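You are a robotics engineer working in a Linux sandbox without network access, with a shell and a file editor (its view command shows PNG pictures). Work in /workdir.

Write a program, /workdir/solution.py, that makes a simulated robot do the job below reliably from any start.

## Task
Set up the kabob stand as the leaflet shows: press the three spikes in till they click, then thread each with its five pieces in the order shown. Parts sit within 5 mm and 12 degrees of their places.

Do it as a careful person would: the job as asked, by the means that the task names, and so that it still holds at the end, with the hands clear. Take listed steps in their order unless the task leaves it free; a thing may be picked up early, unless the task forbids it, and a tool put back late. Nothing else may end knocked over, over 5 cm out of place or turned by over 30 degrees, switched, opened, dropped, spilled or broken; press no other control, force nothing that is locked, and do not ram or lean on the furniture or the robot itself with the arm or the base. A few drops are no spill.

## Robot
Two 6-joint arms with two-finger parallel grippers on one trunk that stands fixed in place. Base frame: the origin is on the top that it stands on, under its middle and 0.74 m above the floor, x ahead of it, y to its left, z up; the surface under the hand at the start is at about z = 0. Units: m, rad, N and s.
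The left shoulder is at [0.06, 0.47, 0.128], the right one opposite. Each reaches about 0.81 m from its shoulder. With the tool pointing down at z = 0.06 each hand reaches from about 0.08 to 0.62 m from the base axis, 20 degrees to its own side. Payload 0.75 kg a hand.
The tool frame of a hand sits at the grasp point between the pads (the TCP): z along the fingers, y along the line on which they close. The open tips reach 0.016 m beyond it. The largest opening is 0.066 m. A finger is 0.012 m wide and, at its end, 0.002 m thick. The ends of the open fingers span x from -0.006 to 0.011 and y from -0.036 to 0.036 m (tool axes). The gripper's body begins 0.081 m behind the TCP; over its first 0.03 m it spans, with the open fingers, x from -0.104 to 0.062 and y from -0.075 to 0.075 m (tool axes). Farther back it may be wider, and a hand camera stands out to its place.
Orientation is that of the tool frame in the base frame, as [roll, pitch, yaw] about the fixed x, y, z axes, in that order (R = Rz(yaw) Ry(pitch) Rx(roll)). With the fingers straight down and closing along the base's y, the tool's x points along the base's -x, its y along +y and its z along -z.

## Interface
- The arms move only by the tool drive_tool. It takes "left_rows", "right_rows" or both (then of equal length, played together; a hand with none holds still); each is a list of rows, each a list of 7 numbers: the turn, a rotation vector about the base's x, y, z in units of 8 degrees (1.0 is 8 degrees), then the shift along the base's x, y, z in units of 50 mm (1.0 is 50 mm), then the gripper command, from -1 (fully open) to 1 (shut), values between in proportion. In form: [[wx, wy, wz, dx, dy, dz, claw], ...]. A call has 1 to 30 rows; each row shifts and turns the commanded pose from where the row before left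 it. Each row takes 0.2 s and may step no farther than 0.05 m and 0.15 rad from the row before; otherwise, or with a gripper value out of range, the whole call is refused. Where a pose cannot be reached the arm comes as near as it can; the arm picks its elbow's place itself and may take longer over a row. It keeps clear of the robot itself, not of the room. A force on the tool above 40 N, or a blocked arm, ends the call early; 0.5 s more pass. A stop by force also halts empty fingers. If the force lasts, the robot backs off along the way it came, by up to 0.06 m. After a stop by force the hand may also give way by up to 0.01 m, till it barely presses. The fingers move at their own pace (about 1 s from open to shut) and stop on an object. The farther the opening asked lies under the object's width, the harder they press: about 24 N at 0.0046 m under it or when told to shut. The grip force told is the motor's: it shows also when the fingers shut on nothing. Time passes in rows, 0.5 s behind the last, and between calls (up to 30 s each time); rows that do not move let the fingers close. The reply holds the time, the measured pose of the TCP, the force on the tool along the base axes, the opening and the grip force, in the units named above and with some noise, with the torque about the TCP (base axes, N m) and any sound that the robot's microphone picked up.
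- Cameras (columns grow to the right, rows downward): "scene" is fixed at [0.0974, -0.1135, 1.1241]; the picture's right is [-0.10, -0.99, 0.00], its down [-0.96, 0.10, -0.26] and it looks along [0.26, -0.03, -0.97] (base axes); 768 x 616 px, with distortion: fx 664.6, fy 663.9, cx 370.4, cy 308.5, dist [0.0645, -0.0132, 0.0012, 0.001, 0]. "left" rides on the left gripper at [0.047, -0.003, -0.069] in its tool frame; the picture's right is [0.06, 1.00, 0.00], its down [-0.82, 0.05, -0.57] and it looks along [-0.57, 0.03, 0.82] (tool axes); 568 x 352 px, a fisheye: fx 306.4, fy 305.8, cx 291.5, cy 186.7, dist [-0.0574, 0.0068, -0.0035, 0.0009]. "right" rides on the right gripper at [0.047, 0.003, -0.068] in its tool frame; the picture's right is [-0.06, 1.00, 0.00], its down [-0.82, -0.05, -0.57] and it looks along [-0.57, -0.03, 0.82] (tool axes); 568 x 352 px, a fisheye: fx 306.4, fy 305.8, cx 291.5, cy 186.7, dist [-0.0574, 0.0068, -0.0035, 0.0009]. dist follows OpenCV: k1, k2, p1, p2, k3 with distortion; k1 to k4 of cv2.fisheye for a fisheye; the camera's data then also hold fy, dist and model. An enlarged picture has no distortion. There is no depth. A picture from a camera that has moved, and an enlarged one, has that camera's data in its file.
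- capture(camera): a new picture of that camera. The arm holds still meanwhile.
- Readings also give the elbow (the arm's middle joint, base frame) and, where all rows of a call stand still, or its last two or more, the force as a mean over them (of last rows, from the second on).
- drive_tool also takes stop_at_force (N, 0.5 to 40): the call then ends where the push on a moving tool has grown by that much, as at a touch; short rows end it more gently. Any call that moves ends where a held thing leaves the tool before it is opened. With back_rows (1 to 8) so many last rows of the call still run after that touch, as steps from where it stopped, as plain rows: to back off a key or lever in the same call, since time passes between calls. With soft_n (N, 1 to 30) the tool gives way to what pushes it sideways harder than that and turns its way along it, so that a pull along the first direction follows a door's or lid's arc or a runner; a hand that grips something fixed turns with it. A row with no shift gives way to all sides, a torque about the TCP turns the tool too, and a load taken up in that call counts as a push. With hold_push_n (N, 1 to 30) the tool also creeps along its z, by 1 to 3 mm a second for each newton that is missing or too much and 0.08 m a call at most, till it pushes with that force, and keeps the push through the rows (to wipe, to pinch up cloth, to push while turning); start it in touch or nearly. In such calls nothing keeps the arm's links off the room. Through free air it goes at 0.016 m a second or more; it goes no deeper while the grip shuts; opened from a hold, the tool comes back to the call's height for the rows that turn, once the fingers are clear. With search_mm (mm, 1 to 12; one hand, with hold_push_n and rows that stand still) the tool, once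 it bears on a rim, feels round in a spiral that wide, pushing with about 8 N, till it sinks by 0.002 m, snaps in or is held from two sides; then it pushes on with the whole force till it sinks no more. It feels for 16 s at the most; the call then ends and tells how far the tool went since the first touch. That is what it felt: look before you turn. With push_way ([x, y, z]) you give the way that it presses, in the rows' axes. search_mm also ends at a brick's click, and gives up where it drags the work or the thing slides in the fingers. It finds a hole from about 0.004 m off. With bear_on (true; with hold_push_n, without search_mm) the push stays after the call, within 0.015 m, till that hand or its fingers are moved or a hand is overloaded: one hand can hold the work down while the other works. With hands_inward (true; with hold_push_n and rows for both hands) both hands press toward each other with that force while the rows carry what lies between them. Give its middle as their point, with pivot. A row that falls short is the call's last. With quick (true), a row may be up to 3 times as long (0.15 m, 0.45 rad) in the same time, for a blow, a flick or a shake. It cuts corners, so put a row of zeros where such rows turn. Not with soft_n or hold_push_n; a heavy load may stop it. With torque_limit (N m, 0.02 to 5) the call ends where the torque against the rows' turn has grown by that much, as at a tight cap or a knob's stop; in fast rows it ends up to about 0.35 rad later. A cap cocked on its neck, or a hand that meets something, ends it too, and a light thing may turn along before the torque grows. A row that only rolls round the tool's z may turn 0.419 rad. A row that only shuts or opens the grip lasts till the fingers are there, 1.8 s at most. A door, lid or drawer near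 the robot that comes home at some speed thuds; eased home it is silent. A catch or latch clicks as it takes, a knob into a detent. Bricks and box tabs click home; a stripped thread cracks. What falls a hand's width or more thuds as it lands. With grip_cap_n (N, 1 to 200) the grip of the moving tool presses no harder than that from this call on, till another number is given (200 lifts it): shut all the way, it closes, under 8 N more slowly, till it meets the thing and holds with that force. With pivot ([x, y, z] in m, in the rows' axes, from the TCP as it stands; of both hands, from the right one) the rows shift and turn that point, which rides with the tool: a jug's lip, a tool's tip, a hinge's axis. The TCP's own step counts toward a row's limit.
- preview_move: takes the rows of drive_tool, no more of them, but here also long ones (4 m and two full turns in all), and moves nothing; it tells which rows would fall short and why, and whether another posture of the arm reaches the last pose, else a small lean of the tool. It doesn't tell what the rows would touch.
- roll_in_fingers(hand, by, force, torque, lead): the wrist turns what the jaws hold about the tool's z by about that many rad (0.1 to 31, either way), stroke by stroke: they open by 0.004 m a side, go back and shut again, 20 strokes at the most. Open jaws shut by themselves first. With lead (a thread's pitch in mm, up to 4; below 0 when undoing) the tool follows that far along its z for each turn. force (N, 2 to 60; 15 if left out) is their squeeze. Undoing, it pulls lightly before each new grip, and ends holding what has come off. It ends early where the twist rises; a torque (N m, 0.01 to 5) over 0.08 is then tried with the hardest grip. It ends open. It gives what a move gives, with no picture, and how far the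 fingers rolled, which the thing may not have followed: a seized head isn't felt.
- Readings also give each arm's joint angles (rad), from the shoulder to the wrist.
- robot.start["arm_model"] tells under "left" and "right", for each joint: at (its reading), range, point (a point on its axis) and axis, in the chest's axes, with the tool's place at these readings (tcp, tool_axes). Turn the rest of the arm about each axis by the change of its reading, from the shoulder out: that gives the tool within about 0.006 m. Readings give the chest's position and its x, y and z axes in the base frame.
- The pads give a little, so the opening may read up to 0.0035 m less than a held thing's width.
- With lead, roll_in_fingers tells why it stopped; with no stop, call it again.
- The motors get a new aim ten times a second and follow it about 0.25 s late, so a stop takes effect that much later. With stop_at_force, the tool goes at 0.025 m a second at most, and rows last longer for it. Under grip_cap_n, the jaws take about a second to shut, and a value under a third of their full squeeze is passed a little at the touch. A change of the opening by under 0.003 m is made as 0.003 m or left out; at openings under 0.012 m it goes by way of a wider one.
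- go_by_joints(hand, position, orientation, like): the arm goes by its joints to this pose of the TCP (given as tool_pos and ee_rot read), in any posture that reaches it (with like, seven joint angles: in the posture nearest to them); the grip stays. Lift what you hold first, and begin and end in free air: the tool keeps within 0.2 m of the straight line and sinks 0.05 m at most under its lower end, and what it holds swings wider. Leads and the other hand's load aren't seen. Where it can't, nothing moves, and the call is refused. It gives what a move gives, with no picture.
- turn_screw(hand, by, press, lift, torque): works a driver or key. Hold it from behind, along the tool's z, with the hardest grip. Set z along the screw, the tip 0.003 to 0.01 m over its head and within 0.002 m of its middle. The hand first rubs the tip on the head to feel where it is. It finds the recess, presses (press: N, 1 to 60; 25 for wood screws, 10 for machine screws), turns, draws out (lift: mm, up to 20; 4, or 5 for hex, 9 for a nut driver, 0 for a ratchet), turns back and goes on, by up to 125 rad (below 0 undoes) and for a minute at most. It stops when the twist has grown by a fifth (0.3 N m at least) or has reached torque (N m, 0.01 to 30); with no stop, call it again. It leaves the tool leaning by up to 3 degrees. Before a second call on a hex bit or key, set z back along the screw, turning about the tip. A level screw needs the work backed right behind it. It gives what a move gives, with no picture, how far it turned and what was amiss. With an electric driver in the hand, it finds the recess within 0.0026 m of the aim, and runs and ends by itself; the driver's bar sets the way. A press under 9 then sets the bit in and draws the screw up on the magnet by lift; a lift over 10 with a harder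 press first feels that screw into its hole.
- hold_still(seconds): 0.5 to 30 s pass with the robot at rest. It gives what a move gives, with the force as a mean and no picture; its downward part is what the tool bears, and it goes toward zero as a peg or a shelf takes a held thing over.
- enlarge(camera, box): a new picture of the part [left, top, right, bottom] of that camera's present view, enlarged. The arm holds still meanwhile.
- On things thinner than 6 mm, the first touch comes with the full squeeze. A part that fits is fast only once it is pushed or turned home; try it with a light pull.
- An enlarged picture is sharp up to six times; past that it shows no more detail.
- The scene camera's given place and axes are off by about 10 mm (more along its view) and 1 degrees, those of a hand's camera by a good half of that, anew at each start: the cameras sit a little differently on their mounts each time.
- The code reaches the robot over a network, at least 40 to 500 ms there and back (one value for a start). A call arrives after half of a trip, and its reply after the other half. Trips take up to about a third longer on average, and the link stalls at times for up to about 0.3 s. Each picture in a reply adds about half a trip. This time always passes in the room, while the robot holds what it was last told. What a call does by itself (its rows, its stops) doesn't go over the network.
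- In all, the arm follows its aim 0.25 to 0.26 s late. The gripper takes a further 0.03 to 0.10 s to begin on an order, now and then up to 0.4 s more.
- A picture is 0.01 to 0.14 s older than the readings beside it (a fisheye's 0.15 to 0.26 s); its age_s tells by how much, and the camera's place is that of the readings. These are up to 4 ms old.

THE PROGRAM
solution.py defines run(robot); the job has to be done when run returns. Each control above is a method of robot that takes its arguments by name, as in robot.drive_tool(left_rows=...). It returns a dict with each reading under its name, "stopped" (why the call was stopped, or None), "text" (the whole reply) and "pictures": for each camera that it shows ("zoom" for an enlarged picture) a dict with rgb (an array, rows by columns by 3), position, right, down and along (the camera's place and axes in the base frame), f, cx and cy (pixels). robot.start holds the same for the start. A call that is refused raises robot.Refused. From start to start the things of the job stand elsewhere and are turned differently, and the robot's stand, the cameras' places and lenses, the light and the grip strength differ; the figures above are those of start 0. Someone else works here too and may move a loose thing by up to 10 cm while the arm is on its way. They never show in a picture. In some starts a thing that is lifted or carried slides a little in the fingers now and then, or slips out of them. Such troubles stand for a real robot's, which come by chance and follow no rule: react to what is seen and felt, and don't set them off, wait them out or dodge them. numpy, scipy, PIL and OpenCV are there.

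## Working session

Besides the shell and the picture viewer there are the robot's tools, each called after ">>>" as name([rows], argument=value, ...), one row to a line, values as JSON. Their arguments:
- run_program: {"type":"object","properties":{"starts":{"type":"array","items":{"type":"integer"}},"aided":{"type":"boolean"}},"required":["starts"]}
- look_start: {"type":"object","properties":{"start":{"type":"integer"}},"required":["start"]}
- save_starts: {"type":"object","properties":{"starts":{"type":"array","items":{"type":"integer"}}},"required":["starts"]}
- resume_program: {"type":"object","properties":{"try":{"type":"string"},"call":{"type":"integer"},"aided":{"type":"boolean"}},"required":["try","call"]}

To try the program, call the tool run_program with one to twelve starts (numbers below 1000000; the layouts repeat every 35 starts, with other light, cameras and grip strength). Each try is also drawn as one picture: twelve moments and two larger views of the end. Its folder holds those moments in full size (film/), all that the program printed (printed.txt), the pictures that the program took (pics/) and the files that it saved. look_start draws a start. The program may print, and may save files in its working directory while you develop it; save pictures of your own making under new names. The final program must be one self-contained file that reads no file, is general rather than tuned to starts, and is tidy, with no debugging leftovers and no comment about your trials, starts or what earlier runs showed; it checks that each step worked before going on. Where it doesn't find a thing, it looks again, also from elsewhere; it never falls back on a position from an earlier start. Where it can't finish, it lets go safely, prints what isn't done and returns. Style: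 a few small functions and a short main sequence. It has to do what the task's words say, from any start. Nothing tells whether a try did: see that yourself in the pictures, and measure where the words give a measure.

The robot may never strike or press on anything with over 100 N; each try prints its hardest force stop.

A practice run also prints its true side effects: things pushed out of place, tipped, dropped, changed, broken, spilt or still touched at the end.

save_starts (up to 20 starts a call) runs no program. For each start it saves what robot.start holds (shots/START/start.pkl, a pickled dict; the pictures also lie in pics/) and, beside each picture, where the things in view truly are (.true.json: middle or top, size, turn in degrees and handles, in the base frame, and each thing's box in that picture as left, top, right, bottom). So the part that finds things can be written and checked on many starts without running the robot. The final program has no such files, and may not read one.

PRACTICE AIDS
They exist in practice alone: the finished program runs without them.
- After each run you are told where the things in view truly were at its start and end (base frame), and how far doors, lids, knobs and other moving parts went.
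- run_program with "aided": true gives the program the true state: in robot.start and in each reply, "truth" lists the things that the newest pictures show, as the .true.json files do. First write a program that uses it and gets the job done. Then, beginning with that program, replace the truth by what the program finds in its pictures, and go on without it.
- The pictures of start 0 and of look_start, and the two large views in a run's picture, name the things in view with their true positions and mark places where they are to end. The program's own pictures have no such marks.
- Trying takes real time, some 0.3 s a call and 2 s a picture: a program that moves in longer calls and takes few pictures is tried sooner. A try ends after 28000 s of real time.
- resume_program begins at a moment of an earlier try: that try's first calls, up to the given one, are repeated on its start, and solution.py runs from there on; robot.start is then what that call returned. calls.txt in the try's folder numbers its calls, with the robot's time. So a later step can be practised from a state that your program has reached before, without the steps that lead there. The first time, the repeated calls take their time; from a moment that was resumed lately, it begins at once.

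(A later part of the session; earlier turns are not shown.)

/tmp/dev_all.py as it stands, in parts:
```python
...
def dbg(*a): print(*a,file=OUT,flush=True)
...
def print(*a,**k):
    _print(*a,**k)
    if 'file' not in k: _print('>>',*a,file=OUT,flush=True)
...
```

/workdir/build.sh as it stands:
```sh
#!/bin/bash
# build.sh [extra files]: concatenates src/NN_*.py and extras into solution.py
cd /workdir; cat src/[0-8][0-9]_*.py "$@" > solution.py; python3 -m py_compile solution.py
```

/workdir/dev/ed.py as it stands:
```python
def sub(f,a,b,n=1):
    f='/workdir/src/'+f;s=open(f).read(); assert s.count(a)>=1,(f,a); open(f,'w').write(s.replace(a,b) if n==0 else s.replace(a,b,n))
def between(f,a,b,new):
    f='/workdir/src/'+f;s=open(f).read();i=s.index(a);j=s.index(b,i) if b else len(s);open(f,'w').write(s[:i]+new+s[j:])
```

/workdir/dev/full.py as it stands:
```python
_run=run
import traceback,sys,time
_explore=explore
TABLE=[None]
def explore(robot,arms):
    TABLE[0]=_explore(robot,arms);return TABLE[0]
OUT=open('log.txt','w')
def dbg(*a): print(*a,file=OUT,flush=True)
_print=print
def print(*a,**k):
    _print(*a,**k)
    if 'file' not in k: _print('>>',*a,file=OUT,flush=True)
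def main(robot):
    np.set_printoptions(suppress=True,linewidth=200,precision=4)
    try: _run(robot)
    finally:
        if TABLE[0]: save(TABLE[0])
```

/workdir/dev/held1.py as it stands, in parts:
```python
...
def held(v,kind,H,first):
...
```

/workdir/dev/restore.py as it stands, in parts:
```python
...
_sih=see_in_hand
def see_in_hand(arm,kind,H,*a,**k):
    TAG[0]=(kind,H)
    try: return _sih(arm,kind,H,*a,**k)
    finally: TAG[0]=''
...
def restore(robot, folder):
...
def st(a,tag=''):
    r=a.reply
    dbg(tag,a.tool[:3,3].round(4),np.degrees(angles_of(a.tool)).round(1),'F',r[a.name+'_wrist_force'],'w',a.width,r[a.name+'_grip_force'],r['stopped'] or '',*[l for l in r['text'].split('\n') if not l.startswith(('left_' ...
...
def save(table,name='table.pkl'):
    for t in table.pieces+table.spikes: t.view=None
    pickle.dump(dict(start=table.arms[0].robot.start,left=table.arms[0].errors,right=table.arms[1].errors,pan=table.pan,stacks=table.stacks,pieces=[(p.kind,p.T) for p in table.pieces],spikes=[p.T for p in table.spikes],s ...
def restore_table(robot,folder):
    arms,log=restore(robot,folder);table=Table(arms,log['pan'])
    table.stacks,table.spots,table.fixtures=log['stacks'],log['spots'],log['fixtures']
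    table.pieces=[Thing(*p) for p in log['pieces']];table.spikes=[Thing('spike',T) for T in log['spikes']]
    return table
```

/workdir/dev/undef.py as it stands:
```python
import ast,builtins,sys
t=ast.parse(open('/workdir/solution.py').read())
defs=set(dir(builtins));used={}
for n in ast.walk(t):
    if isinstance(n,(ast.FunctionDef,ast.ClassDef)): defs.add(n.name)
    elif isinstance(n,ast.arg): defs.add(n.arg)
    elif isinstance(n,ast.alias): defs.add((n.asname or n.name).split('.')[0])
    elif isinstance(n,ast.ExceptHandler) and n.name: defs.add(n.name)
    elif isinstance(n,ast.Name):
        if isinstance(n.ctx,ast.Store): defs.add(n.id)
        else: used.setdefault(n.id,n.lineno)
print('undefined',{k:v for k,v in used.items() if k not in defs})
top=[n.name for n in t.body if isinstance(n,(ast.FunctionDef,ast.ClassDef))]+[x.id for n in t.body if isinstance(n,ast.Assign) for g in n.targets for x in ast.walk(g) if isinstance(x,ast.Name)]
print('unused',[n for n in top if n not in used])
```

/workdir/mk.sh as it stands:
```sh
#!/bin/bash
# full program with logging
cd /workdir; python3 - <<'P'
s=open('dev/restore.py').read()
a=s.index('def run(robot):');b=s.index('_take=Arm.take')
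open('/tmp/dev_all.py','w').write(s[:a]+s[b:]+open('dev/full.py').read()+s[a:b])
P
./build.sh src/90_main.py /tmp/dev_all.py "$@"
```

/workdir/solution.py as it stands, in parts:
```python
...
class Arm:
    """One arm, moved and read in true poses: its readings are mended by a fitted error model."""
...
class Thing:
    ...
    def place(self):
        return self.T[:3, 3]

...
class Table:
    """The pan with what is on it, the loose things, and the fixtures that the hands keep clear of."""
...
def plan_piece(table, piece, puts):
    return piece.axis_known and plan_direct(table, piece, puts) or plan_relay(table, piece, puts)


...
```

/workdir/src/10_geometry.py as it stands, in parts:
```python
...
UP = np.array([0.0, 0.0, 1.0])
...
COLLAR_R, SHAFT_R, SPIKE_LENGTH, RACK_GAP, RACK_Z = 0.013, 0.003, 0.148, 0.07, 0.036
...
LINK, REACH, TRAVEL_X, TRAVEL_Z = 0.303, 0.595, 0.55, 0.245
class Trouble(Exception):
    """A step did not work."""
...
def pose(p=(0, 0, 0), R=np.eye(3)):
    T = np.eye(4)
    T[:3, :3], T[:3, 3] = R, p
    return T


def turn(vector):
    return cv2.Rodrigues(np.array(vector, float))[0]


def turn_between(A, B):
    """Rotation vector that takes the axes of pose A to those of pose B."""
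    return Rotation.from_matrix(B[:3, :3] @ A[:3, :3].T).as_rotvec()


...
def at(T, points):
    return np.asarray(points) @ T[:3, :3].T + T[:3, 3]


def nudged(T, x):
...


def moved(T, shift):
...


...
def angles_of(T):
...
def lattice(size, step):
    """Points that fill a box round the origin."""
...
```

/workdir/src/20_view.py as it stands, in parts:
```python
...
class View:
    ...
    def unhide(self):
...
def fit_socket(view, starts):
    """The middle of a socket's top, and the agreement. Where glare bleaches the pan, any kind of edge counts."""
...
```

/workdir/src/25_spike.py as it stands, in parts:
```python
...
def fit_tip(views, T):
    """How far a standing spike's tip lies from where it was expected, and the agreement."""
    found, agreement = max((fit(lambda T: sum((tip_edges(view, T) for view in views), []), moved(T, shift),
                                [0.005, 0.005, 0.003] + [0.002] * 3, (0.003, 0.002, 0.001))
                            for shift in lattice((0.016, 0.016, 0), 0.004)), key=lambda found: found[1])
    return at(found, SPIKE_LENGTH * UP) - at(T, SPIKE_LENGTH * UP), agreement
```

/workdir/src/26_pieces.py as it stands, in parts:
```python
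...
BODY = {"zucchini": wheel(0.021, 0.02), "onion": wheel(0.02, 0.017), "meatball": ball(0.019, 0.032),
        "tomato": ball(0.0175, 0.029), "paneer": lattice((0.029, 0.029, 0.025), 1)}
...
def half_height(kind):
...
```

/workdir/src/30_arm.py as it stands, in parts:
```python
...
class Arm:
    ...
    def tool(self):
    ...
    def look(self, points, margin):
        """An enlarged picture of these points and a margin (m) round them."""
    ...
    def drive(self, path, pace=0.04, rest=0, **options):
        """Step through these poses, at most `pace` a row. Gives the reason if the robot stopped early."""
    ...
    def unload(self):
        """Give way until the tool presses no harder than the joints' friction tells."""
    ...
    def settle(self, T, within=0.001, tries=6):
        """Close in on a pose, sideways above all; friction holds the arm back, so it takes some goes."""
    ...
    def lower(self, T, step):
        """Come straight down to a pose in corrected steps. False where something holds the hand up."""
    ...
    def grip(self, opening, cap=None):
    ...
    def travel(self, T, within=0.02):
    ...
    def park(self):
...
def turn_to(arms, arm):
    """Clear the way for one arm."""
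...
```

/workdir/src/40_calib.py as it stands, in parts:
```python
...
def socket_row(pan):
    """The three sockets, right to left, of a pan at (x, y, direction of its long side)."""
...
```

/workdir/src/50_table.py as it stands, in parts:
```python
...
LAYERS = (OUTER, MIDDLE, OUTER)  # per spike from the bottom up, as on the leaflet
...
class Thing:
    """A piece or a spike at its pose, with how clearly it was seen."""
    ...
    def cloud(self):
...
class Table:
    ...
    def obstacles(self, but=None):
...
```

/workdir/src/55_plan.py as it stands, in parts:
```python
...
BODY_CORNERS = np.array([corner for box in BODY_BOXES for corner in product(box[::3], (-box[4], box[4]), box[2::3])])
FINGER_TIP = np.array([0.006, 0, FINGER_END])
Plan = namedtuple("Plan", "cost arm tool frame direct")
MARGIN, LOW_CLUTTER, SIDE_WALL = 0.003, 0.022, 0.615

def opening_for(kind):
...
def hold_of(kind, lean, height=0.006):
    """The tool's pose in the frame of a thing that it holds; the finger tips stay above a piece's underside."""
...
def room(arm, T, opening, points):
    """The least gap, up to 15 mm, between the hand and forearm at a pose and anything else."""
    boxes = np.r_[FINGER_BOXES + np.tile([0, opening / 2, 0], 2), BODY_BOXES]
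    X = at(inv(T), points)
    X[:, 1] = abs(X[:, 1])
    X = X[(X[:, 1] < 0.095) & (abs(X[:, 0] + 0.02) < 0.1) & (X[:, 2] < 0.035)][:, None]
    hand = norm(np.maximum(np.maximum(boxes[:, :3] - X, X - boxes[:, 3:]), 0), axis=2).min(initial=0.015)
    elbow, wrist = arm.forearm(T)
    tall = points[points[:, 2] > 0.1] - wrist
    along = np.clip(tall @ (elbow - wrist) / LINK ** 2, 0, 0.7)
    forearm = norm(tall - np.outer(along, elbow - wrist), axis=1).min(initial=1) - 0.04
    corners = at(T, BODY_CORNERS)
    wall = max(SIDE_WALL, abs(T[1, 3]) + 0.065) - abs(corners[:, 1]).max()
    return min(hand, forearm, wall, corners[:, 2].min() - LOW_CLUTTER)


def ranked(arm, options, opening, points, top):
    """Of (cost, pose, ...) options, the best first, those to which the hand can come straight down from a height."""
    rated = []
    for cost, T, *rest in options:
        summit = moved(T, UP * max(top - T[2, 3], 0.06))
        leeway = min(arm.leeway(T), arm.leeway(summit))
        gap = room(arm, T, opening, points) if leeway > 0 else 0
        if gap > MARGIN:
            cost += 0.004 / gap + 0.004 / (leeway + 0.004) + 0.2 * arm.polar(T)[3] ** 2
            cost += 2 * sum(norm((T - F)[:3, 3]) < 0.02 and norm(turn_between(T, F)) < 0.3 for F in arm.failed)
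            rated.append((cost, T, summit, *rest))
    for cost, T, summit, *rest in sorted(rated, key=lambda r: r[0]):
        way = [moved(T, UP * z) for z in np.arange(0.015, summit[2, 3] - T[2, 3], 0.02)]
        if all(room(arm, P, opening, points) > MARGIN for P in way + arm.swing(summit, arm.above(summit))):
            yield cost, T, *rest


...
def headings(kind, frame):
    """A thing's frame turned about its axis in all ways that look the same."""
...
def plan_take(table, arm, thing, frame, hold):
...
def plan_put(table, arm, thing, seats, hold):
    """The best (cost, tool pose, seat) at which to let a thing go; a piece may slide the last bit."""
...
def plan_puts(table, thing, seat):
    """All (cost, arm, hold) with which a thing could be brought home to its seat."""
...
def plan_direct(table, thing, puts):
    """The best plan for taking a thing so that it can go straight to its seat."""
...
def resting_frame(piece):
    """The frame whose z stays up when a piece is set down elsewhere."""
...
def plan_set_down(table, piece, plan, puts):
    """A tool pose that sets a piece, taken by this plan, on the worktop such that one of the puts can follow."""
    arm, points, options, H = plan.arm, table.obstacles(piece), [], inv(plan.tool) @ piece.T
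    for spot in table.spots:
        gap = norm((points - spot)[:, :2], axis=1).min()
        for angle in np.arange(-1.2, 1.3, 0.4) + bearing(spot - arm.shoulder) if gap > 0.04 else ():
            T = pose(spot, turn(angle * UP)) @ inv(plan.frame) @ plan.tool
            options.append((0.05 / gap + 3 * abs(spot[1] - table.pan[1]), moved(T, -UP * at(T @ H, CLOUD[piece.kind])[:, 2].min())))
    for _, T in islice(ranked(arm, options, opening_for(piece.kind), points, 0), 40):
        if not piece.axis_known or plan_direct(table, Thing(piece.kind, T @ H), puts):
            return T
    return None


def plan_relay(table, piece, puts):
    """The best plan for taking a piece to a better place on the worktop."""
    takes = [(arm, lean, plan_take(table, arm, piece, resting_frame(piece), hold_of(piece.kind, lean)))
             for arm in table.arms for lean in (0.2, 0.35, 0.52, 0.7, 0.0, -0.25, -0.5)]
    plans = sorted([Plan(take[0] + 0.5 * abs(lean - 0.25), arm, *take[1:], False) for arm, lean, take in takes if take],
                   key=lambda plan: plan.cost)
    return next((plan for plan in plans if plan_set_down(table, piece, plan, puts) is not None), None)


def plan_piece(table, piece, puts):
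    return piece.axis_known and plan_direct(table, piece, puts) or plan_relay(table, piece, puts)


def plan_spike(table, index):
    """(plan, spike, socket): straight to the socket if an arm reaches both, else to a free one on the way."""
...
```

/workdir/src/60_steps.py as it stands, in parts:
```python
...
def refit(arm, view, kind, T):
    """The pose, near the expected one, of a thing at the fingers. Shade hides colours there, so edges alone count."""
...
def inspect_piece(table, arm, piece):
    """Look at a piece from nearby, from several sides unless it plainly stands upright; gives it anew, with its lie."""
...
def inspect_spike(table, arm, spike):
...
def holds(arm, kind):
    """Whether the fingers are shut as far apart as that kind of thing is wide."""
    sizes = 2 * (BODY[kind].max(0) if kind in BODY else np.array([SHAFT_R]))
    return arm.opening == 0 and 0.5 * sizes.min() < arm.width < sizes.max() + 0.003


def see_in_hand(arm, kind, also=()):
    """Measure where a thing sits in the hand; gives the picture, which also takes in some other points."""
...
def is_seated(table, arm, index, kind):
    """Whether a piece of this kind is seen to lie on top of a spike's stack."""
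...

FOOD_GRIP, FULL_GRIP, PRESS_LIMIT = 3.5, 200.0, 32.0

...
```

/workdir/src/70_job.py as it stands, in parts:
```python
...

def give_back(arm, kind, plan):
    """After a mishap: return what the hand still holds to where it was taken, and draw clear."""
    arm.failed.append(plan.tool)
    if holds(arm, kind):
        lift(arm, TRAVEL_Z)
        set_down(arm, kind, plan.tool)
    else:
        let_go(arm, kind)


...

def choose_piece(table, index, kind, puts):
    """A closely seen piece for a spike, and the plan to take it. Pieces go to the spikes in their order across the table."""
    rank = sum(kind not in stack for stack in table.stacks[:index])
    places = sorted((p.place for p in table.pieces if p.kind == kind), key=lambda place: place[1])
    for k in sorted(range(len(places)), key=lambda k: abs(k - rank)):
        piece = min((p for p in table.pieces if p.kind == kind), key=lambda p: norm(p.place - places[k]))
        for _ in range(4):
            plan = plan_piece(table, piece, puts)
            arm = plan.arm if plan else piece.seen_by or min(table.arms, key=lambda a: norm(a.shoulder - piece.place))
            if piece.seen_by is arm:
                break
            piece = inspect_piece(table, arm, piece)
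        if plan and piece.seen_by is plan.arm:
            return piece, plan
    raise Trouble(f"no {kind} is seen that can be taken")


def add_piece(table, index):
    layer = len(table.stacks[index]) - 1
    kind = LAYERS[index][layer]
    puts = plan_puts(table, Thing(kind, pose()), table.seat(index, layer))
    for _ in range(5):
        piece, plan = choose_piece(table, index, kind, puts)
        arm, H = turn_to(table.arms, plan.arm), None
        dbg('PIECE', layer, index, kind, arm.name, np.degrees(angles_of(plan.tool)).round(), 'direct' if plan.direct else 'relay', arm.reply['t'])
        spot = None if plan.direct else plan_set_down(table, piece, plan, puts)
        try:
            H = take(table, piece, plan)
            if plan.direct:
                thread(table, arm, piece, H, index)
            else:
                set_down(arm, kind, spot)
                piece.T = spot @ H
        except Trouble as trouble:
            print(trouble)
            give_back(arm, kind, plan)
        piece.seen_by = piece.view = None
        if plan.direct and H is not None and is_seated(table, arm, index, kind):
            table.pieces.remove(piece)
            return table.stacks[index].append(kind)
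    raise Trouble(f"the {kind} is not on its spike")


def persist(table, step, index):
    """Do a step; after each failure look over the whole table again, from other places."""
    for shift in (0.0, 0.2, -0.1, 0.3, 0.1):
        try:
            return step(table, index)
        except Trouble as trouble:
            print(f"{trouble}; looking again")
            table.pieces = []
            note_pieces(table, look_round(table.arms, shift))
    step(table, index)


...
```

```bash
cd /workdir && python3 - <<'E'
import sys;sys.path.insert(0,'dev')
from ed import *
sub('60_steps.py','< arm.width < sizes.max() + 0.003','< arm.width < sizes.max() + 0.0015')
between('60_steps.py','FOOD_GRIP, FULL_GRIP',None,'''FOOD_GRIP, FULL_GRIP, PRESS_LIMIT = 3.5, 200.0, 34.0


def come_over(arm, kind, T, height):
    """Come from above to a height over a pose; a spike's length is passed on the way."""
    arm.travel(moved(T, UP * (SPIKE_LENGTH + 0.01 if kind == "spike" else 0.06)), 0.005)
    if not arm.lower(moved(T, UP * height), 0.04):
        raise Trouble(f"the {arm.name} hand's way down is blocked")


def lift(arm, top):
    """Draw the hand straight up to a height, gently at first."""
    T, step = arm.tool, 0.015
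    for _ in range(12):
        if arm.tool[2, 3] > top - 0.015:
            return
        arm.drive([moved(T, UP * (min(arm.tool[2, 3] + step, top) - T[2, 3]))], 0.02)
        step = min(2 * step, 0.05)


def close_on(arm, kind):
    """Shut the fingers. One that rubs on something stops short of a piece; the hand then eases upward."""
    arm.grip(0, FULL_GRIP if kind == "spike" else FOOD_GRIP)
    for _ in range(3 * (kind in BODY)):
        if arm.width > 2 * BODY[kind].max():
            dbg('  ease', arm.width, arm.force)
            arm.drive([moved(arm.tool, 0.005 * UP)], rest=4)
    if not holds(arm, kind):
        raise Trouble(f"the fingers did not close on the {kind}")


def take(table, thing, plan):
    """Grip a thing, lift it and see how it sits in the hand."""
    arm, kind = plan.arm, thing.kind
    arm.opening = opening_for(kind)
    come_over(arm, kind, plan.tool, 0.025 if kind == "spike" else 0.04)
    T, agreement = refit(arm, arm.look(thing.cloud[::5], 0.02), kind, thing.T)
    shift = T[:3, 3] - thing.place
    dbg('  pregrasp', (shift * 1000).round(1), round(agreement, 2))
    if agreement < 0.5 or norm(shift) > 0.015:
        raise Trouble(f"the {kind} has moved")
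    G, thing.T = moved(plan.tool, shift), moved(plan.frame if plan.direct else thing.T, shift)
    arm.settle(moved(G, UP * (arm.tool - G)[2, 3]), 0.0015)
    if not arm.lower(G, 0.013) and arm.tool[2, 3] > G[2, 3] + 0.004:
        table.fixtures = np.r_[table.fixtures, at(arm.tool, FINGER_TIP + np.outer([-1, 1], [0, arm.opening / 2 + 0.002, 0]))]
        raise Trouble(f"the fingers met something beside the {kind}")
    close_on(arm, kind)
    dbg('  grip', ((arm.tool - G)[:3, 3] * 1000).round(1), arm.width, arm.reply[arm.name + '_grip_force'])
    arm.held = inv(arm.tool) @ thing.T
    arm.held[1, 3] = 0
    lift(arm, G[2, 3] + 0.065)
    see_in_hand(arm, kind)


def let_go(arm, kind):
    """Open the hand and draw it clear."""
    arm.grip(opening_for(kind))
    lift(arm, TRAVEL_Z - 0.02)


def set_down(arm, kind, T):
    come_over(arm, kind, T, 0.03)
    arm.settle(moved(T, 0.026 * UP), 0.001 if kind == "spike" else 0.003)
    arm.lower(T, 0.01)
    let_go(arm, kind)


def stand_spike(table, arm, spike, index):
    """Stand the held spike in a socket; each further go comes from another side."""
    for _ in range(4):
        seat, socket = table.seat(index, -1), socket_row(table.pan)[index]
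        put = plan_put(table, arm, spike, headings("spike", seat), inv(arm.held))
        if not put:
            break
        come_over(arm, "spike", put[1], 0.03)
        view = see_in_hand(arm, "spike", [socket, socket + 0.12 * UP]).unhide()
        found, agreement = fit_socket(view, socket + lattice((0.02, 0.02, 0), 0.005))
        dbg('  socket', ((found - socket) * 1000).round(1), round(agreement, 2))
        if agreement > 0.6:
            table.pan[:2] += 0.5 * (found - socket)[:2]
            T = moved(put[2], found - socket) @ inv(arm.held)
            arm.settle(moved(T, 0.024 * UP), 0.0007)
            if arm.lower(moved(T, 0.005 * UP), 0.008):
                return
        arm.failed.append(put[1])
        lift(arm, put[1][2, 3] + 0.07)
    raise Trouble("the spike does not get into its socket")


def press_home(arm):
    """Press the held spike down until it clicks, giving way to what pushes the hand sideways; then take the push back."""
    start, sent = arm.tool, np.zeros(6)
    for _ in range(25):
        step = np.r_[arm.force * [2e-4, 2e-4, 0] - 0.004 * UP, turn_between(arm.tool, start)]
        if arm.drive([nudged(arm.tool, step)], 0.005, rest=1):
            return arm.unload()
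        sent += step
        if arm.clicked or arm.force[2] > PRESS_LIMIT:
            break
    dbg('  pressed', arm.clicked, arm.force, arm.tool[:3, 3].round(4))
    arm.drive([nudged(arm.tool, np.r_[(arm.tool - start)[:3, 3], turn_between(start, arm.tool)] - sent)], 0.01, rest=1)
    dbg('  eased', arm.force, arm.tool[:3, 3].round(4))


def aim_at_tip(arm, kind, over, spike):
    """Measure the held piece and, from two places, the spike's tip; gives the tip's offset."""
    tip, views = at(spike, SPIKE_LENGTH * UP), []
    arm.travel(max((over @ inv(arm.held) @ pose([0, aside, 0]) for aside in (-0.035, 0.035)), key=arm.leeway), 0.006)
    for _ in range(2):
        views.append(see_in_hand(arm, kind, [tip - 0.045 * UP]))
        arm.settle(over @ inv(arm.held), 0.002)
    shift, agreement = fit_tip(views, spike)
    dbg('  tip', (shift * 1000).round(1), round(agreement, 2))
    if agreement < 0.6:
        raise Trouble("the spike is not where it was")
    return shift


def enters(arm, kind, over):
    """Lower the held piece over the tip; true if it got there without being pushed about in the fingers."""
    before = arm.held
    arm.settle(over, 0.0008)
    lowered = arm.lower(moved(over, -0.024 * UP), 0.013) and arm.lower(moved(over, -0.055 * UP), 0.008)
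    see_in_hand(arm, kind)
    return lowered and norm((arm.held - before)[:3, 3]) < 0.004 and norm(turn_between(before, arm.held)) < 0.45


def thread(table, arm, piece, index):
    """Bring the held piece down over a spike and let it go there."""
    kind, spike = piece.kind, table.seat(index, -1)
    seats = headings(kind, table.seat(index, len(table.stacks[index]) - 1))
    for _ in range(1 if kind == "paneer" else 3):  # a cube that the tip has rolled over looks as before
        put = plan_put(table, arm, piece, seats, inv(arm.held))
        if not put:
            break
        bottom = put[1] @ arm.held
        over = pose(at(spike, (SPIKE_LENGTH + half_height(kind) + 0.033) * UP), bottom[:3, :3])
        shift = aim_at_tip(arm, kind, over, spike)
        over, bottom = moved(over, shift) @ inv(arm.held), moved(bottom, shift) @ inv(arm.held)
        dbg('  thread', arm.name, np.degrees(angles_of(over)).round(), 'drop', round((bottom @ arm.held - put[2])[2, 3] - shift[2], 3))
        if enters(arm, kind, over):
            others, opening = table.obstacles(piece) + shift, opening_for(kind)
            rest = next(z for z in np.arange(0, 0.2, 0.005) if z > 0.06 or room(arm, moved(bottom, z * UP), opening, others) > 0.002)
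            arm.lower(moved(bottom, rest * UP), 0.025)
            table.pan[:2] += 0.3 * shift[:2]
            return let_go(arm, kind)
        arm.failed.append(put[1])
        lift(arm, over[2, 3])
    raise Trouble(f"the {kind} does not go onto its spike")
''')
between('70_job.py','def give_back','def choose_piece','''def give_back(thing, plan):
    """After a mishap: return what the hand still holds to where it was taken, and draw clear."""
    arm = plan.arm
    arm.failed.append(plan.tool)
    if holds(arm, thing.kind):
        lift(arm, TRAVEL_Z)
        set_down(arm, thing.kind, moved(plan.tool, thing.place - at(plan.tool, arm.held[:3, 3])))
    else:
        let_go(arm, thing.kind)


def add_spike(table, index):
    for _ in range(8):
        if table.stacks[index]:
            return
        plan, spike, goal = plan_spike(table, index)
        if spike.seen_by is not plan.arm:
            inspect_spike(table, plan.arm, spike)
            continue
        arm = turn_to(table.arms, plan.arm)
        spike.seen_by, arm.clicked = None, False
        dbg('SPIKE', index, goal, arm.name, np.degrees(angles_of(plan.tool)).round())
        try:
            take(table, spike, plan)
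            stand_spike(table, arm, spike, goal)
        except Trouble:
            give_back(spike, plan)
            raise
        spike.T = table.seat(goal, -1)
        if goal == index:
            press_home(arm)
        if arm.clicked:
            table.spikes.remove(spike)
            table.stacks[goal].append("spike")
        let_go(arm, "spike")
    raise Trouble("a spike does not click into its socket")


''')
between('70_job.py','def add_piece','def persist','''def add_piece(table, index):
    layer = len(table.stacks[index]) - 1
    kind = LAYERS[index][layer]
    puts = plan_puts(table, Thing(kind, pose()), table.seat(index, layer))
    for _ in range(5):
        piece, plan = choose_piece(table, index, kind, puts)
        arm, at_spike = turn_to(table.arms, plan.arm), False
        dbg('PIECE', layer, index, kind, arm.name, np.degrees(angles_of(plan.tool)).round(), 'direct' if plan.direct else 'relay', arm.reply['t'])
        spot = None if plan.direct else plan_set_down(table, piece, plan, puts)
        try:
            take(table, piece, plan)
            at_spike = plan.direct
            if plan.direct:
                thread(table, arm, piece, index)
            else:
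                set_down(arm, kind, spot)
                piece.T = spot @ arm.held
        except Trouble as trouble:
            print(trouble)
            give_back(piece, plan)
        piece.seen_by = piece.view = None
        if at_spike and is_seated(table, arm, index, kind):
            table.pieces.remove(piece)
            return table.stacks[index].append(kind)
    raise Trouble(f"the {kind} is not on its spike")


''')
sub('25_spike.py','for shift in lattice((0.016, 0.016, 0), 0.004))','for shift in lattice((0.02, 0.02, 0), 0.004))')
s=open('dev/restore.py').read()
s=s.replace('''def see_in_hand(arm,kind,H,*a,**k):
    TAG[0]=(kind,H)
    try: return _sih(arm,kind,H,*a,**k)''','''def see_in_hand(arm,kind,*a,**k):
    TAG[0]=(kind,arm.held)
    try: return _sih(arm,kind,*a,**k)''')
s=s.replace("fixtures=table.fixtures)","fixtures=table.fixtures,leaflet=table.leaflet)")
s=s.replace("    table.pieces=[Thing","    table.leaflet=log.get('leaflet',np.array([[2.,0,0],[2,.1,0],[2,0,.1]]))\n    table.pieces=[Thing")
open('dev/restore.py','w').write(s)
E
./mk.sh; python3 dev/undef.py; cat dev/plan1.py | head -40
```

```text
undefined {}
unused ['st', 'restore_table']
import sys;sys.path.insert(0,'dev')
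from eval1 import *
import types
np.set_printoptions(precision=3)
def setup(r):
    log=pickle.load(open(f'runs/{r}/log.pkl','rb'))
    robot=types.SimpleNamespace(start=log['start'])
    arms=Arm(robot,'left'),Arm(robot,'right')
    table=Table(arms,log['pan']);V=[v for v in views(r) if v.extra['tag']=='survey']
    t=time.time();ok=note_fixtures(table,V);t1=time.time();note_pieces(table,V);t2=time.time();table.spots=bare_spots(V)
    print(r,ok,np.array([s.place[:2] for s in table.spikes]).ravel(),len(table.pieces),len(table.spots),round(t1-t,1),round(t2-t1,1),'pan',table.pan)
    tr=[t for t in log['seen'].values() if 'drip' not in t['name'] and 'spike' not in t['name']]
    for p in table.pieces:
        t=min(tr,key=lambda t:norm(p.place-t['centre']))
        if norm(p.place-t['centre'])>.015 or p.kind not in t['name']: print('  off',p.kind,p.place,t['name'],t['centre'])
        p.T=pose(t['centre'],turn(UP*np.radians(t['yaw']))@turn([np.radians(t['tilt']),0,0]))
    return table
def sim(table):
    out=[];t0=time.time()
    for index in range(3):
        seat=table.seat(index,-1)
        puts=plan_puts(table,table.spikes[0],seat)
        plans=[(plan_direct(table,s,puts),s) for s in table.spikes];plans=[p for p in plans if p[0]]
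        if plans:
            (c,arm,G,P),s=min(plans,key=lambda p:p[0][0]);out.append(f"S{arm.name[0]}{np.degrees(angles_of(G)[1]):.0f}/{(G[2,3]-s.place[2])*1000:.0f}")
        else: s=table.spikes[0];out.append('S-RELAY'+str(set(p[1].name for p in puts)))
        table.spikes.remove(s);table.stacks[index].append('spike')
    for layer in range(5):
        for index in range(3):
            kind=LAYERS[index][layer]
            need=[i for i in range(3) if kind not in table.stacks[i]]
            have=sorted([p for p in table.pieces if p.kind==kind],key=lambda p:p.place[1])
            if have:
                p=have[min(need.index(index),len(have)-1)]
                puts=plan_puts(table,p,table.seat(index,layer));pl=plan_direct(table,p,puts)
                if pl:
                    put=plan_put(table,pl[1],p,headings(kind,table.seat(index,layer)),inv(pl[3])@pl[2])
                    out.append(f"{pl[1].name[0]}{np.degrees(angles_of(pl[2])[1]):.0f}/{((put[1]@inv(pl[2])@pl[3])[2,3]-put[2][2,3])*1000:.0f}" if put else 'PUTFAIL')
                else:
                    pl=plan_relay(table,p,puts,table.arms)
```

```bash
cd /workdir && cat > dev/far1.py <<'E'
import sys;sys.path.insert(0,'dev')
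from load import *
from solution import *
import types,time
np.set_printoptions(suppress=True,precision=3,linewidth=200)
def table_of(r):
    log=pickle.load(open(f'runs/{r}/log.pkl','rb'));robot=types.SimpleNamespace(start=log['start'])
    arms=Arm(robot,'left'),Arm(robot,'right');table=Table(arms,log['pan'])
    table.stacks,table.spots,table.fixtures=log['stacks'],log['spots'],log['fixtures']
    table.pieces=[Thing(*p) for p in log['pieces']];table.spikes=[Thing('spike',T) for T in log['spikes']]
    return table
if __name__=='__main__':
    t=table_of('027_start21');print(t.pan,t.stacks,[(p.kind,p.place) for p in t.pieces],len(t.spots))
    t.pieces=[];t.stacks=[['spike','zucchini','meatball'],['spike','onion','paneer'],['spike','zucchini','meatball']]
    puts=plan_puts(t,Thing('onion',pose()),t.seat(0,2));print([(p[1].name,round(p[0],1)) for p in puts])
    for x in (.6,.64,.68,.71,.74):
        s=''
        for y in (-.45,-.35,-.25,-.2,-.13,-.05):
            p=Thing('onion',pose([x,y,.0085]));t.pieces=[p];pl=plan_piece(t,p,puts)
            s+=f' {"-" if not pl else pl.arm.name[0]+"DR"[not pl.direct]+str(int(np.degrees(angles_of(pl.tool)[1])))}({norm(p.place[:2]-[.06,-.47]):.2f})'
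        print(x,s)
E
python3 dev/far1.py; grep -n -B1 -A3 "inspect right onion" runs/027_start21/log.txt | cut -c1-110 | sed -n 1,60p | grep -v "in hand\|seated"
```

```text
[0.402 0.142 1.536] [['spike', 'zucchini', 'meatball', 'onion', 'paneer'], ['spike', 'onion', 'paneer', 'tomato', 'zucchini'], ['spike', 'zucchini', 'meatball', 'onion']] [('tomato', array([ 0.418, -0.306,  0.021])), ('tomato', array([ 0.495, -0.126,  0.02 ])), ('meatball', array([0.59 , 0.576, 0.022])), ('paneer', array([0.598, 0.228, 0.019]))] 76
[('left', np.float64(0.6)), ('left', np.float64(0.6)), ('right', np.float64(0.7)), ('left', np.float64(0.7)), ('right', np.float64(0.7)), ('left', np.float64(0.7)), ('right', np.float64(0.8)), ('left', np.float64(0.8)), ('right', np.float64(0.9)), ('left', np.float64(0.9)), ('left', np.float64(1.0))]
0.6  rD34(0.54) rD34(0.55) rD34(0.58) rD34(0.60) rD34(0.64) -(0.68)
0.64  rD34(0.58) rD34(0.59) rD34(0.62) rD34(0.64) rD34(0.67) -(0.72)
0.68  rD34(0.62) rD34(0.63) rD34(0.66) rD34(0.68) rD40(0.71) -(0.75)
0.71  rD34(0.65) rD34(0.66) rD34(0.69) rD40(0.70) -(0.73) -(0.77)
0.74  rD34(0.68) rD34(0.69) rD40(0.71) -(0.73) -(0.76) -(0.80)
38:  inspect right onion [ 0.679 -0.129  0.006] [ 0.01 -0.    1.  ] 0.99 1
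39-  inspect left onion [ 0.39  -0.141  0.011] [ 0.   -0.02  1.  ] 1.0 1
40-PIECE 0 1 onion left [-63.  40.  -0.] direct 457.4
41-  pregrasp [-1.   0.9  3.1] 1.0
--
121->> no onion is seen that can be taken; looking again
122:  inspect right onion [ 0.679 -0.129  0.007] [0.01 0.   1.  ] 0.99 1
123->> no onion is seen that can be taken; looking again
124:  inspect right onion [ 0.679 -0.129  0.007] [ 0.02 -0.    1.  ] 0.99 1
125->> no onion is seen that can be taken; looking again
126:  inspect right onion [ 0.677 -0.131  0.009] [0.02 0.   1.  ] 0.99 1
127-PIECE 2 2 onion right [30. 40.  0.] relay 1187.9
128-  pregrasp [ 0.8 -2.3 -3.1] 0.7
129-  grip [-0.7  2.1  3.8] 0.0516 2.3
130->> the fingers did not close on the onion
131:  inspect right onion [ 0.608 -0.166  0.01 ] [0.02 0.01 1.  ] 0.99 1
132-PIECE 2 2 onion right [-5. 30. -0.] relay 1230.6
133-  pregrasp [ 2.2 -1.6  0.1] 1.0
134-  grip [ 0.2 -1.4 -1.4] 0.039 4.0
```

```bash
cd /workdir && python3 - <<'E'
import sys;sys.path.insert(0,'dev')
from ed import *
sub('55_plan.py','corners[:, 2].min() - LOW_CLUTTER)','corners[:, 2].min() - 0.004)')
sub('55_plan.py','MARGIN, LOW_CLUTTER, SIDE_WALL = 0.003, 0.022, 0.615','MARGIN, LOW_CLUTTER, SIDE_WALL, LAST_RESORT = 0.003, 0.025, 0.615, 8')
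sub('55_plan.py','''            cost += 2 * sum(''','''            cost += LAST_RESORT * (at(T, BODY_CORNERS)[:, 2].min() < LOW_CLUTTER)
            cost += 2 * sum(''')
sub('55_plan.py','for lean in (0.2, 0.35, 0.52, 0.7, 0.0, -0.25, -0.5)]','for lean in (0.2, 0.35, 0.52, 0.7, 0.8, 0.9, 0.0, -0.25, -0.5)]')
sub('55_plan.py','''    return piece.axis_known and plan_direct(table, piece, puts) or plan_relay(table, piece, puts)''','''    direct = plan_direct(table, piece, puts) if piece.axis_known else None
    if direct and direct.cost < LAST_RESORT:
        return direct
    relay = plan_relay(table, piece, puts)
    return relay if relay and (not direct or relay.cost + 3 < direct.cost) else direct''')
sub('55_plan.py','''        if not piece.axis_known or plan_direct(table, Thing(piece.kind, T @ H), puts):
            return T''','''        onward = piece.axis_known and plan_direct(table, Thing(piece.kind, T @ H), puts)
        if not piece.axis_known or onward and onward.cost < LAST_RESORT:
            return T''')
E
./mk.sh; time python3 dev/far1.py | tail -5; cat > dev/far2.py <<'E'
from far1 import *
t=table_of('027_start21');t.stacks=[['spike','zucchini','meatball','onion','paneer'],['spike','onion','paneer','tomato','zucchini'],['spike','zucchini','meatball','onion']]
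puts=plan_puts(t,Thing('paneer',pose()),t.seat(2,3));print([(p[1].name,round(p[0],1)) for p in puts])
for place in ([.43,.09],[.435,.10],[.36,.1],[.44,.14],[.44,.2],[.40,.183],[.36,.22]):
  s=''
  for yaw in (0,.4,.8,1.2):
    p=Thing('paneer',pose([*place,.017],turn(UP*yaw)));t.pieces=[p];pl=plan_piece(t,p,puts)
    s+=f' {"-" if not pl else pl.arm.name[0]+"DR"[not pl.direct]+str(int(np.degrees(angles_of(pl.tool)[1])))+"/%.1f"%pl.cost}'
  print(place,s)
E
time python3 dev/far2.py
```

```text
0.6  rD40(0.54) rD40(0.55) rD40(0.58) rD40(0.60) rD40(0.64) -(0.68)
0.64  rD40(0.58) rD40(0.59) rD40(0.62) rD40(0.64) rD40(0.67) -(0.72)
0.68  rD40(0.62) rD40(0.63) rD40(0.66) rD40(0.68) rD40(0.71) -(0.75)
0.71  rD40(0.65) rD40(0.66) rD40(0.69) rD40(0.70) rD46(0.73) -(0.77)
0.74  rD40(0.68) rD40(0.69) rD40(0.71) rD46(0.73) -(0.76) -(0.80)
[('left', np.float64(0.9)), ('left', np.float64(0.9)), ('left', np.float64(1.0)), ('left', np.float64(1.0)), ('left', np.float64(1.1)), ('left', np.float64(1.2)), ('left', np.float64(1.3))]
[0.43, 0.09]  - - - -
[0.435, 0.1]  - - - -
[0.36, 0.1]  lR-14/2.6 - - -
[0.44, 0.14]  - - - -
[0.44, 0.2]  lR-28/1.3 - - -
[0.4, 0.183]  - - - -
[0.36, 0.22]  - - - -
real	0m3.802s
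user	0m3.863s
sys	0m0.084s

real	0m3.385s
user	0m3.510s
sys	0m0.043s
```

```bash
cd /workdir && python3 - <<'E'
import sys;sys.path.insert(0,'dev')
from ed import *
sub('55_plan.py','cost += LAST_RESORT * (at(T, BODY_CORNERS)[:, 2].min() < LOW_CLUTTER)','cost += 0.004 / max(at(T, BODY_CORNERS)[:, 2].min() - LOW_CLUTTER, 0.004 / LAST_RESORT)')
sub('55_plan.py','= 0.003, 0.025, 0.615, 8','= 0.003, 0.022, 0.615, 8')
E
./mk.sh; python3 dev/far1.py | tail -5; cat > dev/exp7.py <<'E'
def main(robot):
    global FOOD_GRIP
    table=restore_table(robot,'023_start0')
    for kind in BODY:
        for place,force in zip(sorted([p.place for p in table.pieces if p.kind==kind],key=lambda p:p[1]),(6,10,200)):
            if force==6 and kind in('zucchini','onion'): continue
            try:
                piece=min((p for p in table.pieces if p.kind==kind),key=lambda p:norm(p.place-place))
                arm=min(table.arms,key=lambda a:norm(a.shoulder-piece.place))
                piece=inspect_piece(table,arm,piece)
                takes=[t for t in (plan_take(table,arm,piece,resting_frame(piece),hold_of(kind,l)) for l in (.35,.52,.2,0,-.25)) if t]
                take_=min(takes,key=lambda t:t[0]);plan=Plan(0,arm,*take_[1:],False)
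                FOOD_GRIP=force;dbg('TRY',kind,force,piece.place.round(3))
                take(table,piece,plan);st(arm);give_back(piece,plan)
            except (Trouble,ValueError) as e:
                dbg('fail',e)
                if arm.opening==0: let_go(arm,kind)
    for a in table.arms:a.park()
E
./build.sh dev/restore.py dev/exp7.py
```

```text
0.6  rD34(0.54) rD34(0.55) rD34(0.58) rD34(0.60) rD34(0.64) -(0.68)
0.64  rD34(0.58) rD34(0.59) rD34(0.62) rD34(0.64) rD34(0.67) -(0.72)
0.68  rD34(0.62) rD34(0.63) rD34(0.66) rD34(0.68) rD40(0.71) -(0.75)
0.71  rD34(0.65) rD34(0.66) rD34(0.69) rD40(0.70) rD46(0.73) -(0.77)
0.74  rD34(0.68) rD34(0.69) rD40(0.71) rD46(0.73) -(0.76) -(0.80)
```

>>> resume_program(try="023_start0", call=263)

```text
start 0: the program ran to its end; ended at 925 s after 527 calls; force stops 0; side effects: stand meat broken; picture: runs/028_start0/film.png
truly, at the start (base frame, m): iron drip pan middle [0.347, -0.149, 0.013], turned -97.0 degrees; zucchini wheel middle [0.488, -0.413, 0.014], turned -97.0 degrees; beef meatball middle [0.32, 0.169, 0.028], turned -10.0 degrees; red onion wheel middle [0.525, -0.223, 0.009], turned 171.0 degrees; paneer cube middle [0.345, 0.253, 0.025], turned 145.0 degrees; yellow tomato middle [0.159, -0.189, 0.015], turned 128.0 degrees; red onion wheel middle [0.39, -0.485, 0.013], turned -88.0 degrees; paneer cube middle [0.4, 0.292, 0.013], turned 75.0 degrees; yellow tomato middle [0.583, -0.567, 0.015], turned 136.0 degrees; zucchini wheel middle [0.506, -0.328, 0.01], turned -60.0 degrees; beef meatball middle [0.42, 0.145, 0.028], turned -88.0 degrees; zucchini wheel middle [0.175, -0.271, 0.01], turned 61.0 degrees; beef meatball middle [0.48, 0.013, 0.018], turned -67.0 degrees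; red onion wheel middle [0.14, -0.35, 0.009], turned -71.0 degrees; paneer cube middle [0.354, 0.043, 0.025], turned 138.0 degrees; yellow tomato middle [0.489, -0.532, 0.019], turned 109.0 degrees
truly, at the end (base frame, m): iron drip pan middle [0.347, -0.149, 0.013], turned -97.0 degrees; zucchini wheel middle [0.488, -0.413, 0.014], turned -97.0 degrees; beef meatball middle [0.32, 0.166, 0.028], turned -24.0 degrees; red onion wheel middle [0.523, -0.223, 0.009], turned 171.0 degrees; paneer cube middle [0.341, 0.251, 0.025], turned 142.0 degrees; yellow tomato middle [0.158, -0.189, 0.015], turned 129.0 degrees; red onion wheel middle [0.39, -0.485, 0.013], turned -88.0 degrees; paneer cube middle [0.402, 0.291, 0.013], turned 75.0 degrees; yellow tomato middle [0.583, -0.567, 0.015], turned 136.0 degrees; zucchini wheel middle [0.505, -0.329, 0.01], turned -61.0 degrees; beef meatball middle [0.417, 0.146, 0.028], turned -85.0 degrees; zucchini wheel middle [0.176, -0.274, 0.01], turned 60.0 degrees; beef meatball middle [0.479, 0.01, 0.016], turned -68.0 degrees; red onion wheel middle [0.139, -0.35, 0.009], turned -71.0 degrees; paneer cube middle [0.349, 0.044, 0.025], turned 138.0 degrees; yellow tomato middle [0.489, -0.532, 0.019], turned 108.0 degrees
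empty
  inspect left meatball 1 [0.421 0.138 0.026] [-0.05 -0.    1.  ] 0.76 1.18
TRY meatball 10 [0.421 0.138 0.026]
  pregrasp [0.6 0.4 0.4] 0.7
  grip [-0.2  1.7 -2.7] 0.0303 7.8
  in hand [-0.   1.4  0.4] [ 0. -0. -0.] 0.96 0.0289
 [0.4221 0.1399 0.0983] [-59.9  19.5  -0.1] F [0.9, 0.3, -2.4] w 0.0289 8.5 
  inspect left meatball 1 [0.321 0.163 0.027] [-0.05 -0.    1.  ] 0.9 1.08
TRY meatball 200 [0.321 0.163 0.027]
  pregrasp [ 1.8 -0.4 -2.5] 0.89
  grip [0.7 0.3 0.7] 0.0244 23.7
  in hand [-2.3  0.9 -5. ] [ 0. -0. -0.] 0.28 0.0204
fail the meatball has left its place in the hand
  inspect right tomato 1 [ 0.581 -0.571  0.015] [-0.01  0.07  1.  ] 1.0 0.49
TRY tomato 6 [ 0.581 -0.571  0.015]
  pregrasp [-0.4  0.2  0.8] 1.0
  grip [-0.8  0.1 -1.6] 0.0329 4.6
  in hand [0.  1.2 0.6] [-0. -0.  0.] 1.0 0.0329
 [ 0.5793 -0.5705  0.0876] [-40.   30.2  -0.1] F [1.1, 0.6, -2.3] w 0.0329 4.4 
  inspect right tomato 1 [ 0.486 -0.536  0.023] [-0.01  0.07  1.  ] 1.0 0.69
TRY tomato 10 [ 0.486 -0.536  0.023]
  pregrasp [ 1.8  0.1 -2. ] 1.0
  grip [-0.7  0.7 -1.2] 0.0318 9.1
  in hand [-0.7 -0.9  2.9] [ 0.   6.9 -0. ] 0.98 0.0318
 [ 0.4896 -0.534   0.095 ] [ 29.8 -13.7  -0.1] F [0.4, 0.2, -1.7] w 0.0318 8.0 
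  inspect right tomato 1 [ 0.16  -0.189  0.013] [-0.05 -0.    1.  ] 1.0 1.35
TRY tomato 200 [ 0.16  -0.189  0.013]
  pregrasp [0.  0.5 1.6] 1.0
  grip [-0.2 -0.5 -1.2] 0.0307 23.9
  in hand [-1.2 -0.6  2.7] [ 2.3  0.  -0. ] 0.92 0.0303
 [ 0.1602 -0.1877  0.0853] [29.9 -0.1  0.1] F [0.5, 0.5, -2.4] w 0.0303 24.0 
  inspect left paneer 1 [0.355 0.036 0.022] [0. 0. 1.] 0.95 1
TRY paneer 6 [0.355 0.036 0.022]
  pregrasp [0.9 1.  0.7] 1.0
  grip [-0.5 -0.4 -0.5] 0.0278 6.3
  in hand [-1.  1.  1.] [ 0.2 -0.5  0.1] 0.99 0.0278
 [0.3532 0.0374 0.0937] [-42.2  20.3  -0.3] F [0.1, -1.6, -3.1] w 0.0278 6.1 
  inspect left paneer 1 [0.354 0.241 0.02 ] [ 0.71 -0.51  0.49] 1.0 1
  inspect left paneer 2 [0.348 0.246 0.021] [0.03 0.04 1.  ] 0.81 1
TRY paneer 10 [0.348 0.246 0.021]
  pregrasp [-1.7  2.8  1.5] 0.92
  grip [ 0.4 -0.3 -1.7] 0.0274 8.6
  in hand [-1.3  0.7  2. ] [ 0.1 -1.3 -0. ] 0.95 0.0274
 [0.3471 0.244  0.0959] [52.  29.9 -0.3] F [0.9, -0.7, -2.8] w 0.0274 8.5 
  inspect left paneer 1 [0.406 0.286 0.009] [ 0. -0.  1.] 0.96 1
TRY paneer 200 [0.406 0.286 0.009]
  pregrasp [-0.  -1.5  0.5] 0.99
  grip [ 0.6  0.2 -0.9] 0.0241 23.9
  in hand [-0.2  0.3  0. ] [ 0.1 -0.2 -0. ] 0.65 0.0237
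 [0.4062 0.2832 0.0822] [-105.3    0.3    0.1] F [0.0, -0.2, -1.9] w 0.0237 24.2
```

```bash
cd /workdir; head -32 runs/028_start0/printed.txt | cut -c1-120; grep -rn "broken" runs/028_start0/*.txt | head
```

```text
  inspect right zucchini 1 [ 0.506 -0.331  0.01 ] [0.02 0.01 1.  ] 0.94 1
TRY zucchini 10 [ 0.506 -0.331  0.01 ]
  pregrasp [-0.2  0.5  0. ] 1.0
  grip [-3.1 -1.3 -0.6] 0.0377 8.5
  in hand [-1.2 -0.8  0.1] [ 0.1  0.4 -0. ] 0.94 0.0377
 [ 0.5027 -0.3323  0.0859] [46.8 11.   0.4] F [3.3, 0.1, -1.6] w 0.0377 8.5 
  inspect right zucchini 1 [ 0.175 -0.272  0.01 ] [-0.01 -0.04  1.  ] 1.0 1
TRY zucchini 200 [ 0.175 -0.272  0.01 ]
  pregrasp [-0.2  0.6 -0.5] 1.0
  grip [-0.6  0.9 -1.7] 0.0381 23.4
  in hand [-1.3 -1.4  2.6] [-0. -3.  0.] 0.92 0.0381
 [ 0.1749 -0.2681  0.0862] [100.1 -14.1  -0.1] F [-0.2, -0.3, -3.0] w 0.0381 23.4 
  inspect right onion 1 [ 0.139 -0.351  0.002] [-0.02 -0.01  1.  ] 1.0 1
TRY onion 10 [ 0.139 -0.351  0.002]
  pregrasp [1.5 0.7 3.8] 1.0
  grip [-0.9  0.1 -1. ] 0.0381 8.5
  in hand [-0.6 -1.  -0.4] [-0.  -3.7 -0. ] 1.0 0.0377
 [ 0.1419 -0.3497  0.0837] [ 28.3 -14.4   0.3] F [0.5, 0.1, -3.5] w 0.0377 8.6 
  inspect right onion 1 [ 0.534 -0.222 -0.004] [-0.06 -0.06  1.  ] 0.9 1
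TRY onion 200 [ 0.534 -0.222 -0.004]
  pregrasp [-5.9 -3.1 10.3] 0.94
  grip [-1.3  0.9  1.1] 0.0366 23.6
  in hand [-2.1 -0.7  0.6] [ 0.1 -4.  -0. ] 0.92 0.0366
 [ 0.5274 -0.2253  0.0819] [28.5 11.1 -0.3] F [2.5, 1.1, -1.6] w 0.0366 23.6 
  inspect left meatball 1 [0.483 0.002 0.013] [0. 0. 1.] 0.79 1.05
fail min() iterable argument is empty
  inspect left meatball 1 [0.421 0.138 0.026] [-0.05 -0.    1.  ] 0.76 1.18
TRY meatball 10 [0.421 0.138 0.026]
  pregrasp [0.6 0.4 0.4] 0.7
  grip [-0.2  1.7 -2.7] 0.0303 7.8
  in hand [-0.   1.4  0.4] [ 0. -0. -0.] 0.96 0.0289
 [0.4221 0.1399 0.0983] [-59.9  19.5  -0.1] F [0.9, 0.3, -2.4] w 0.0289 8.5 
```

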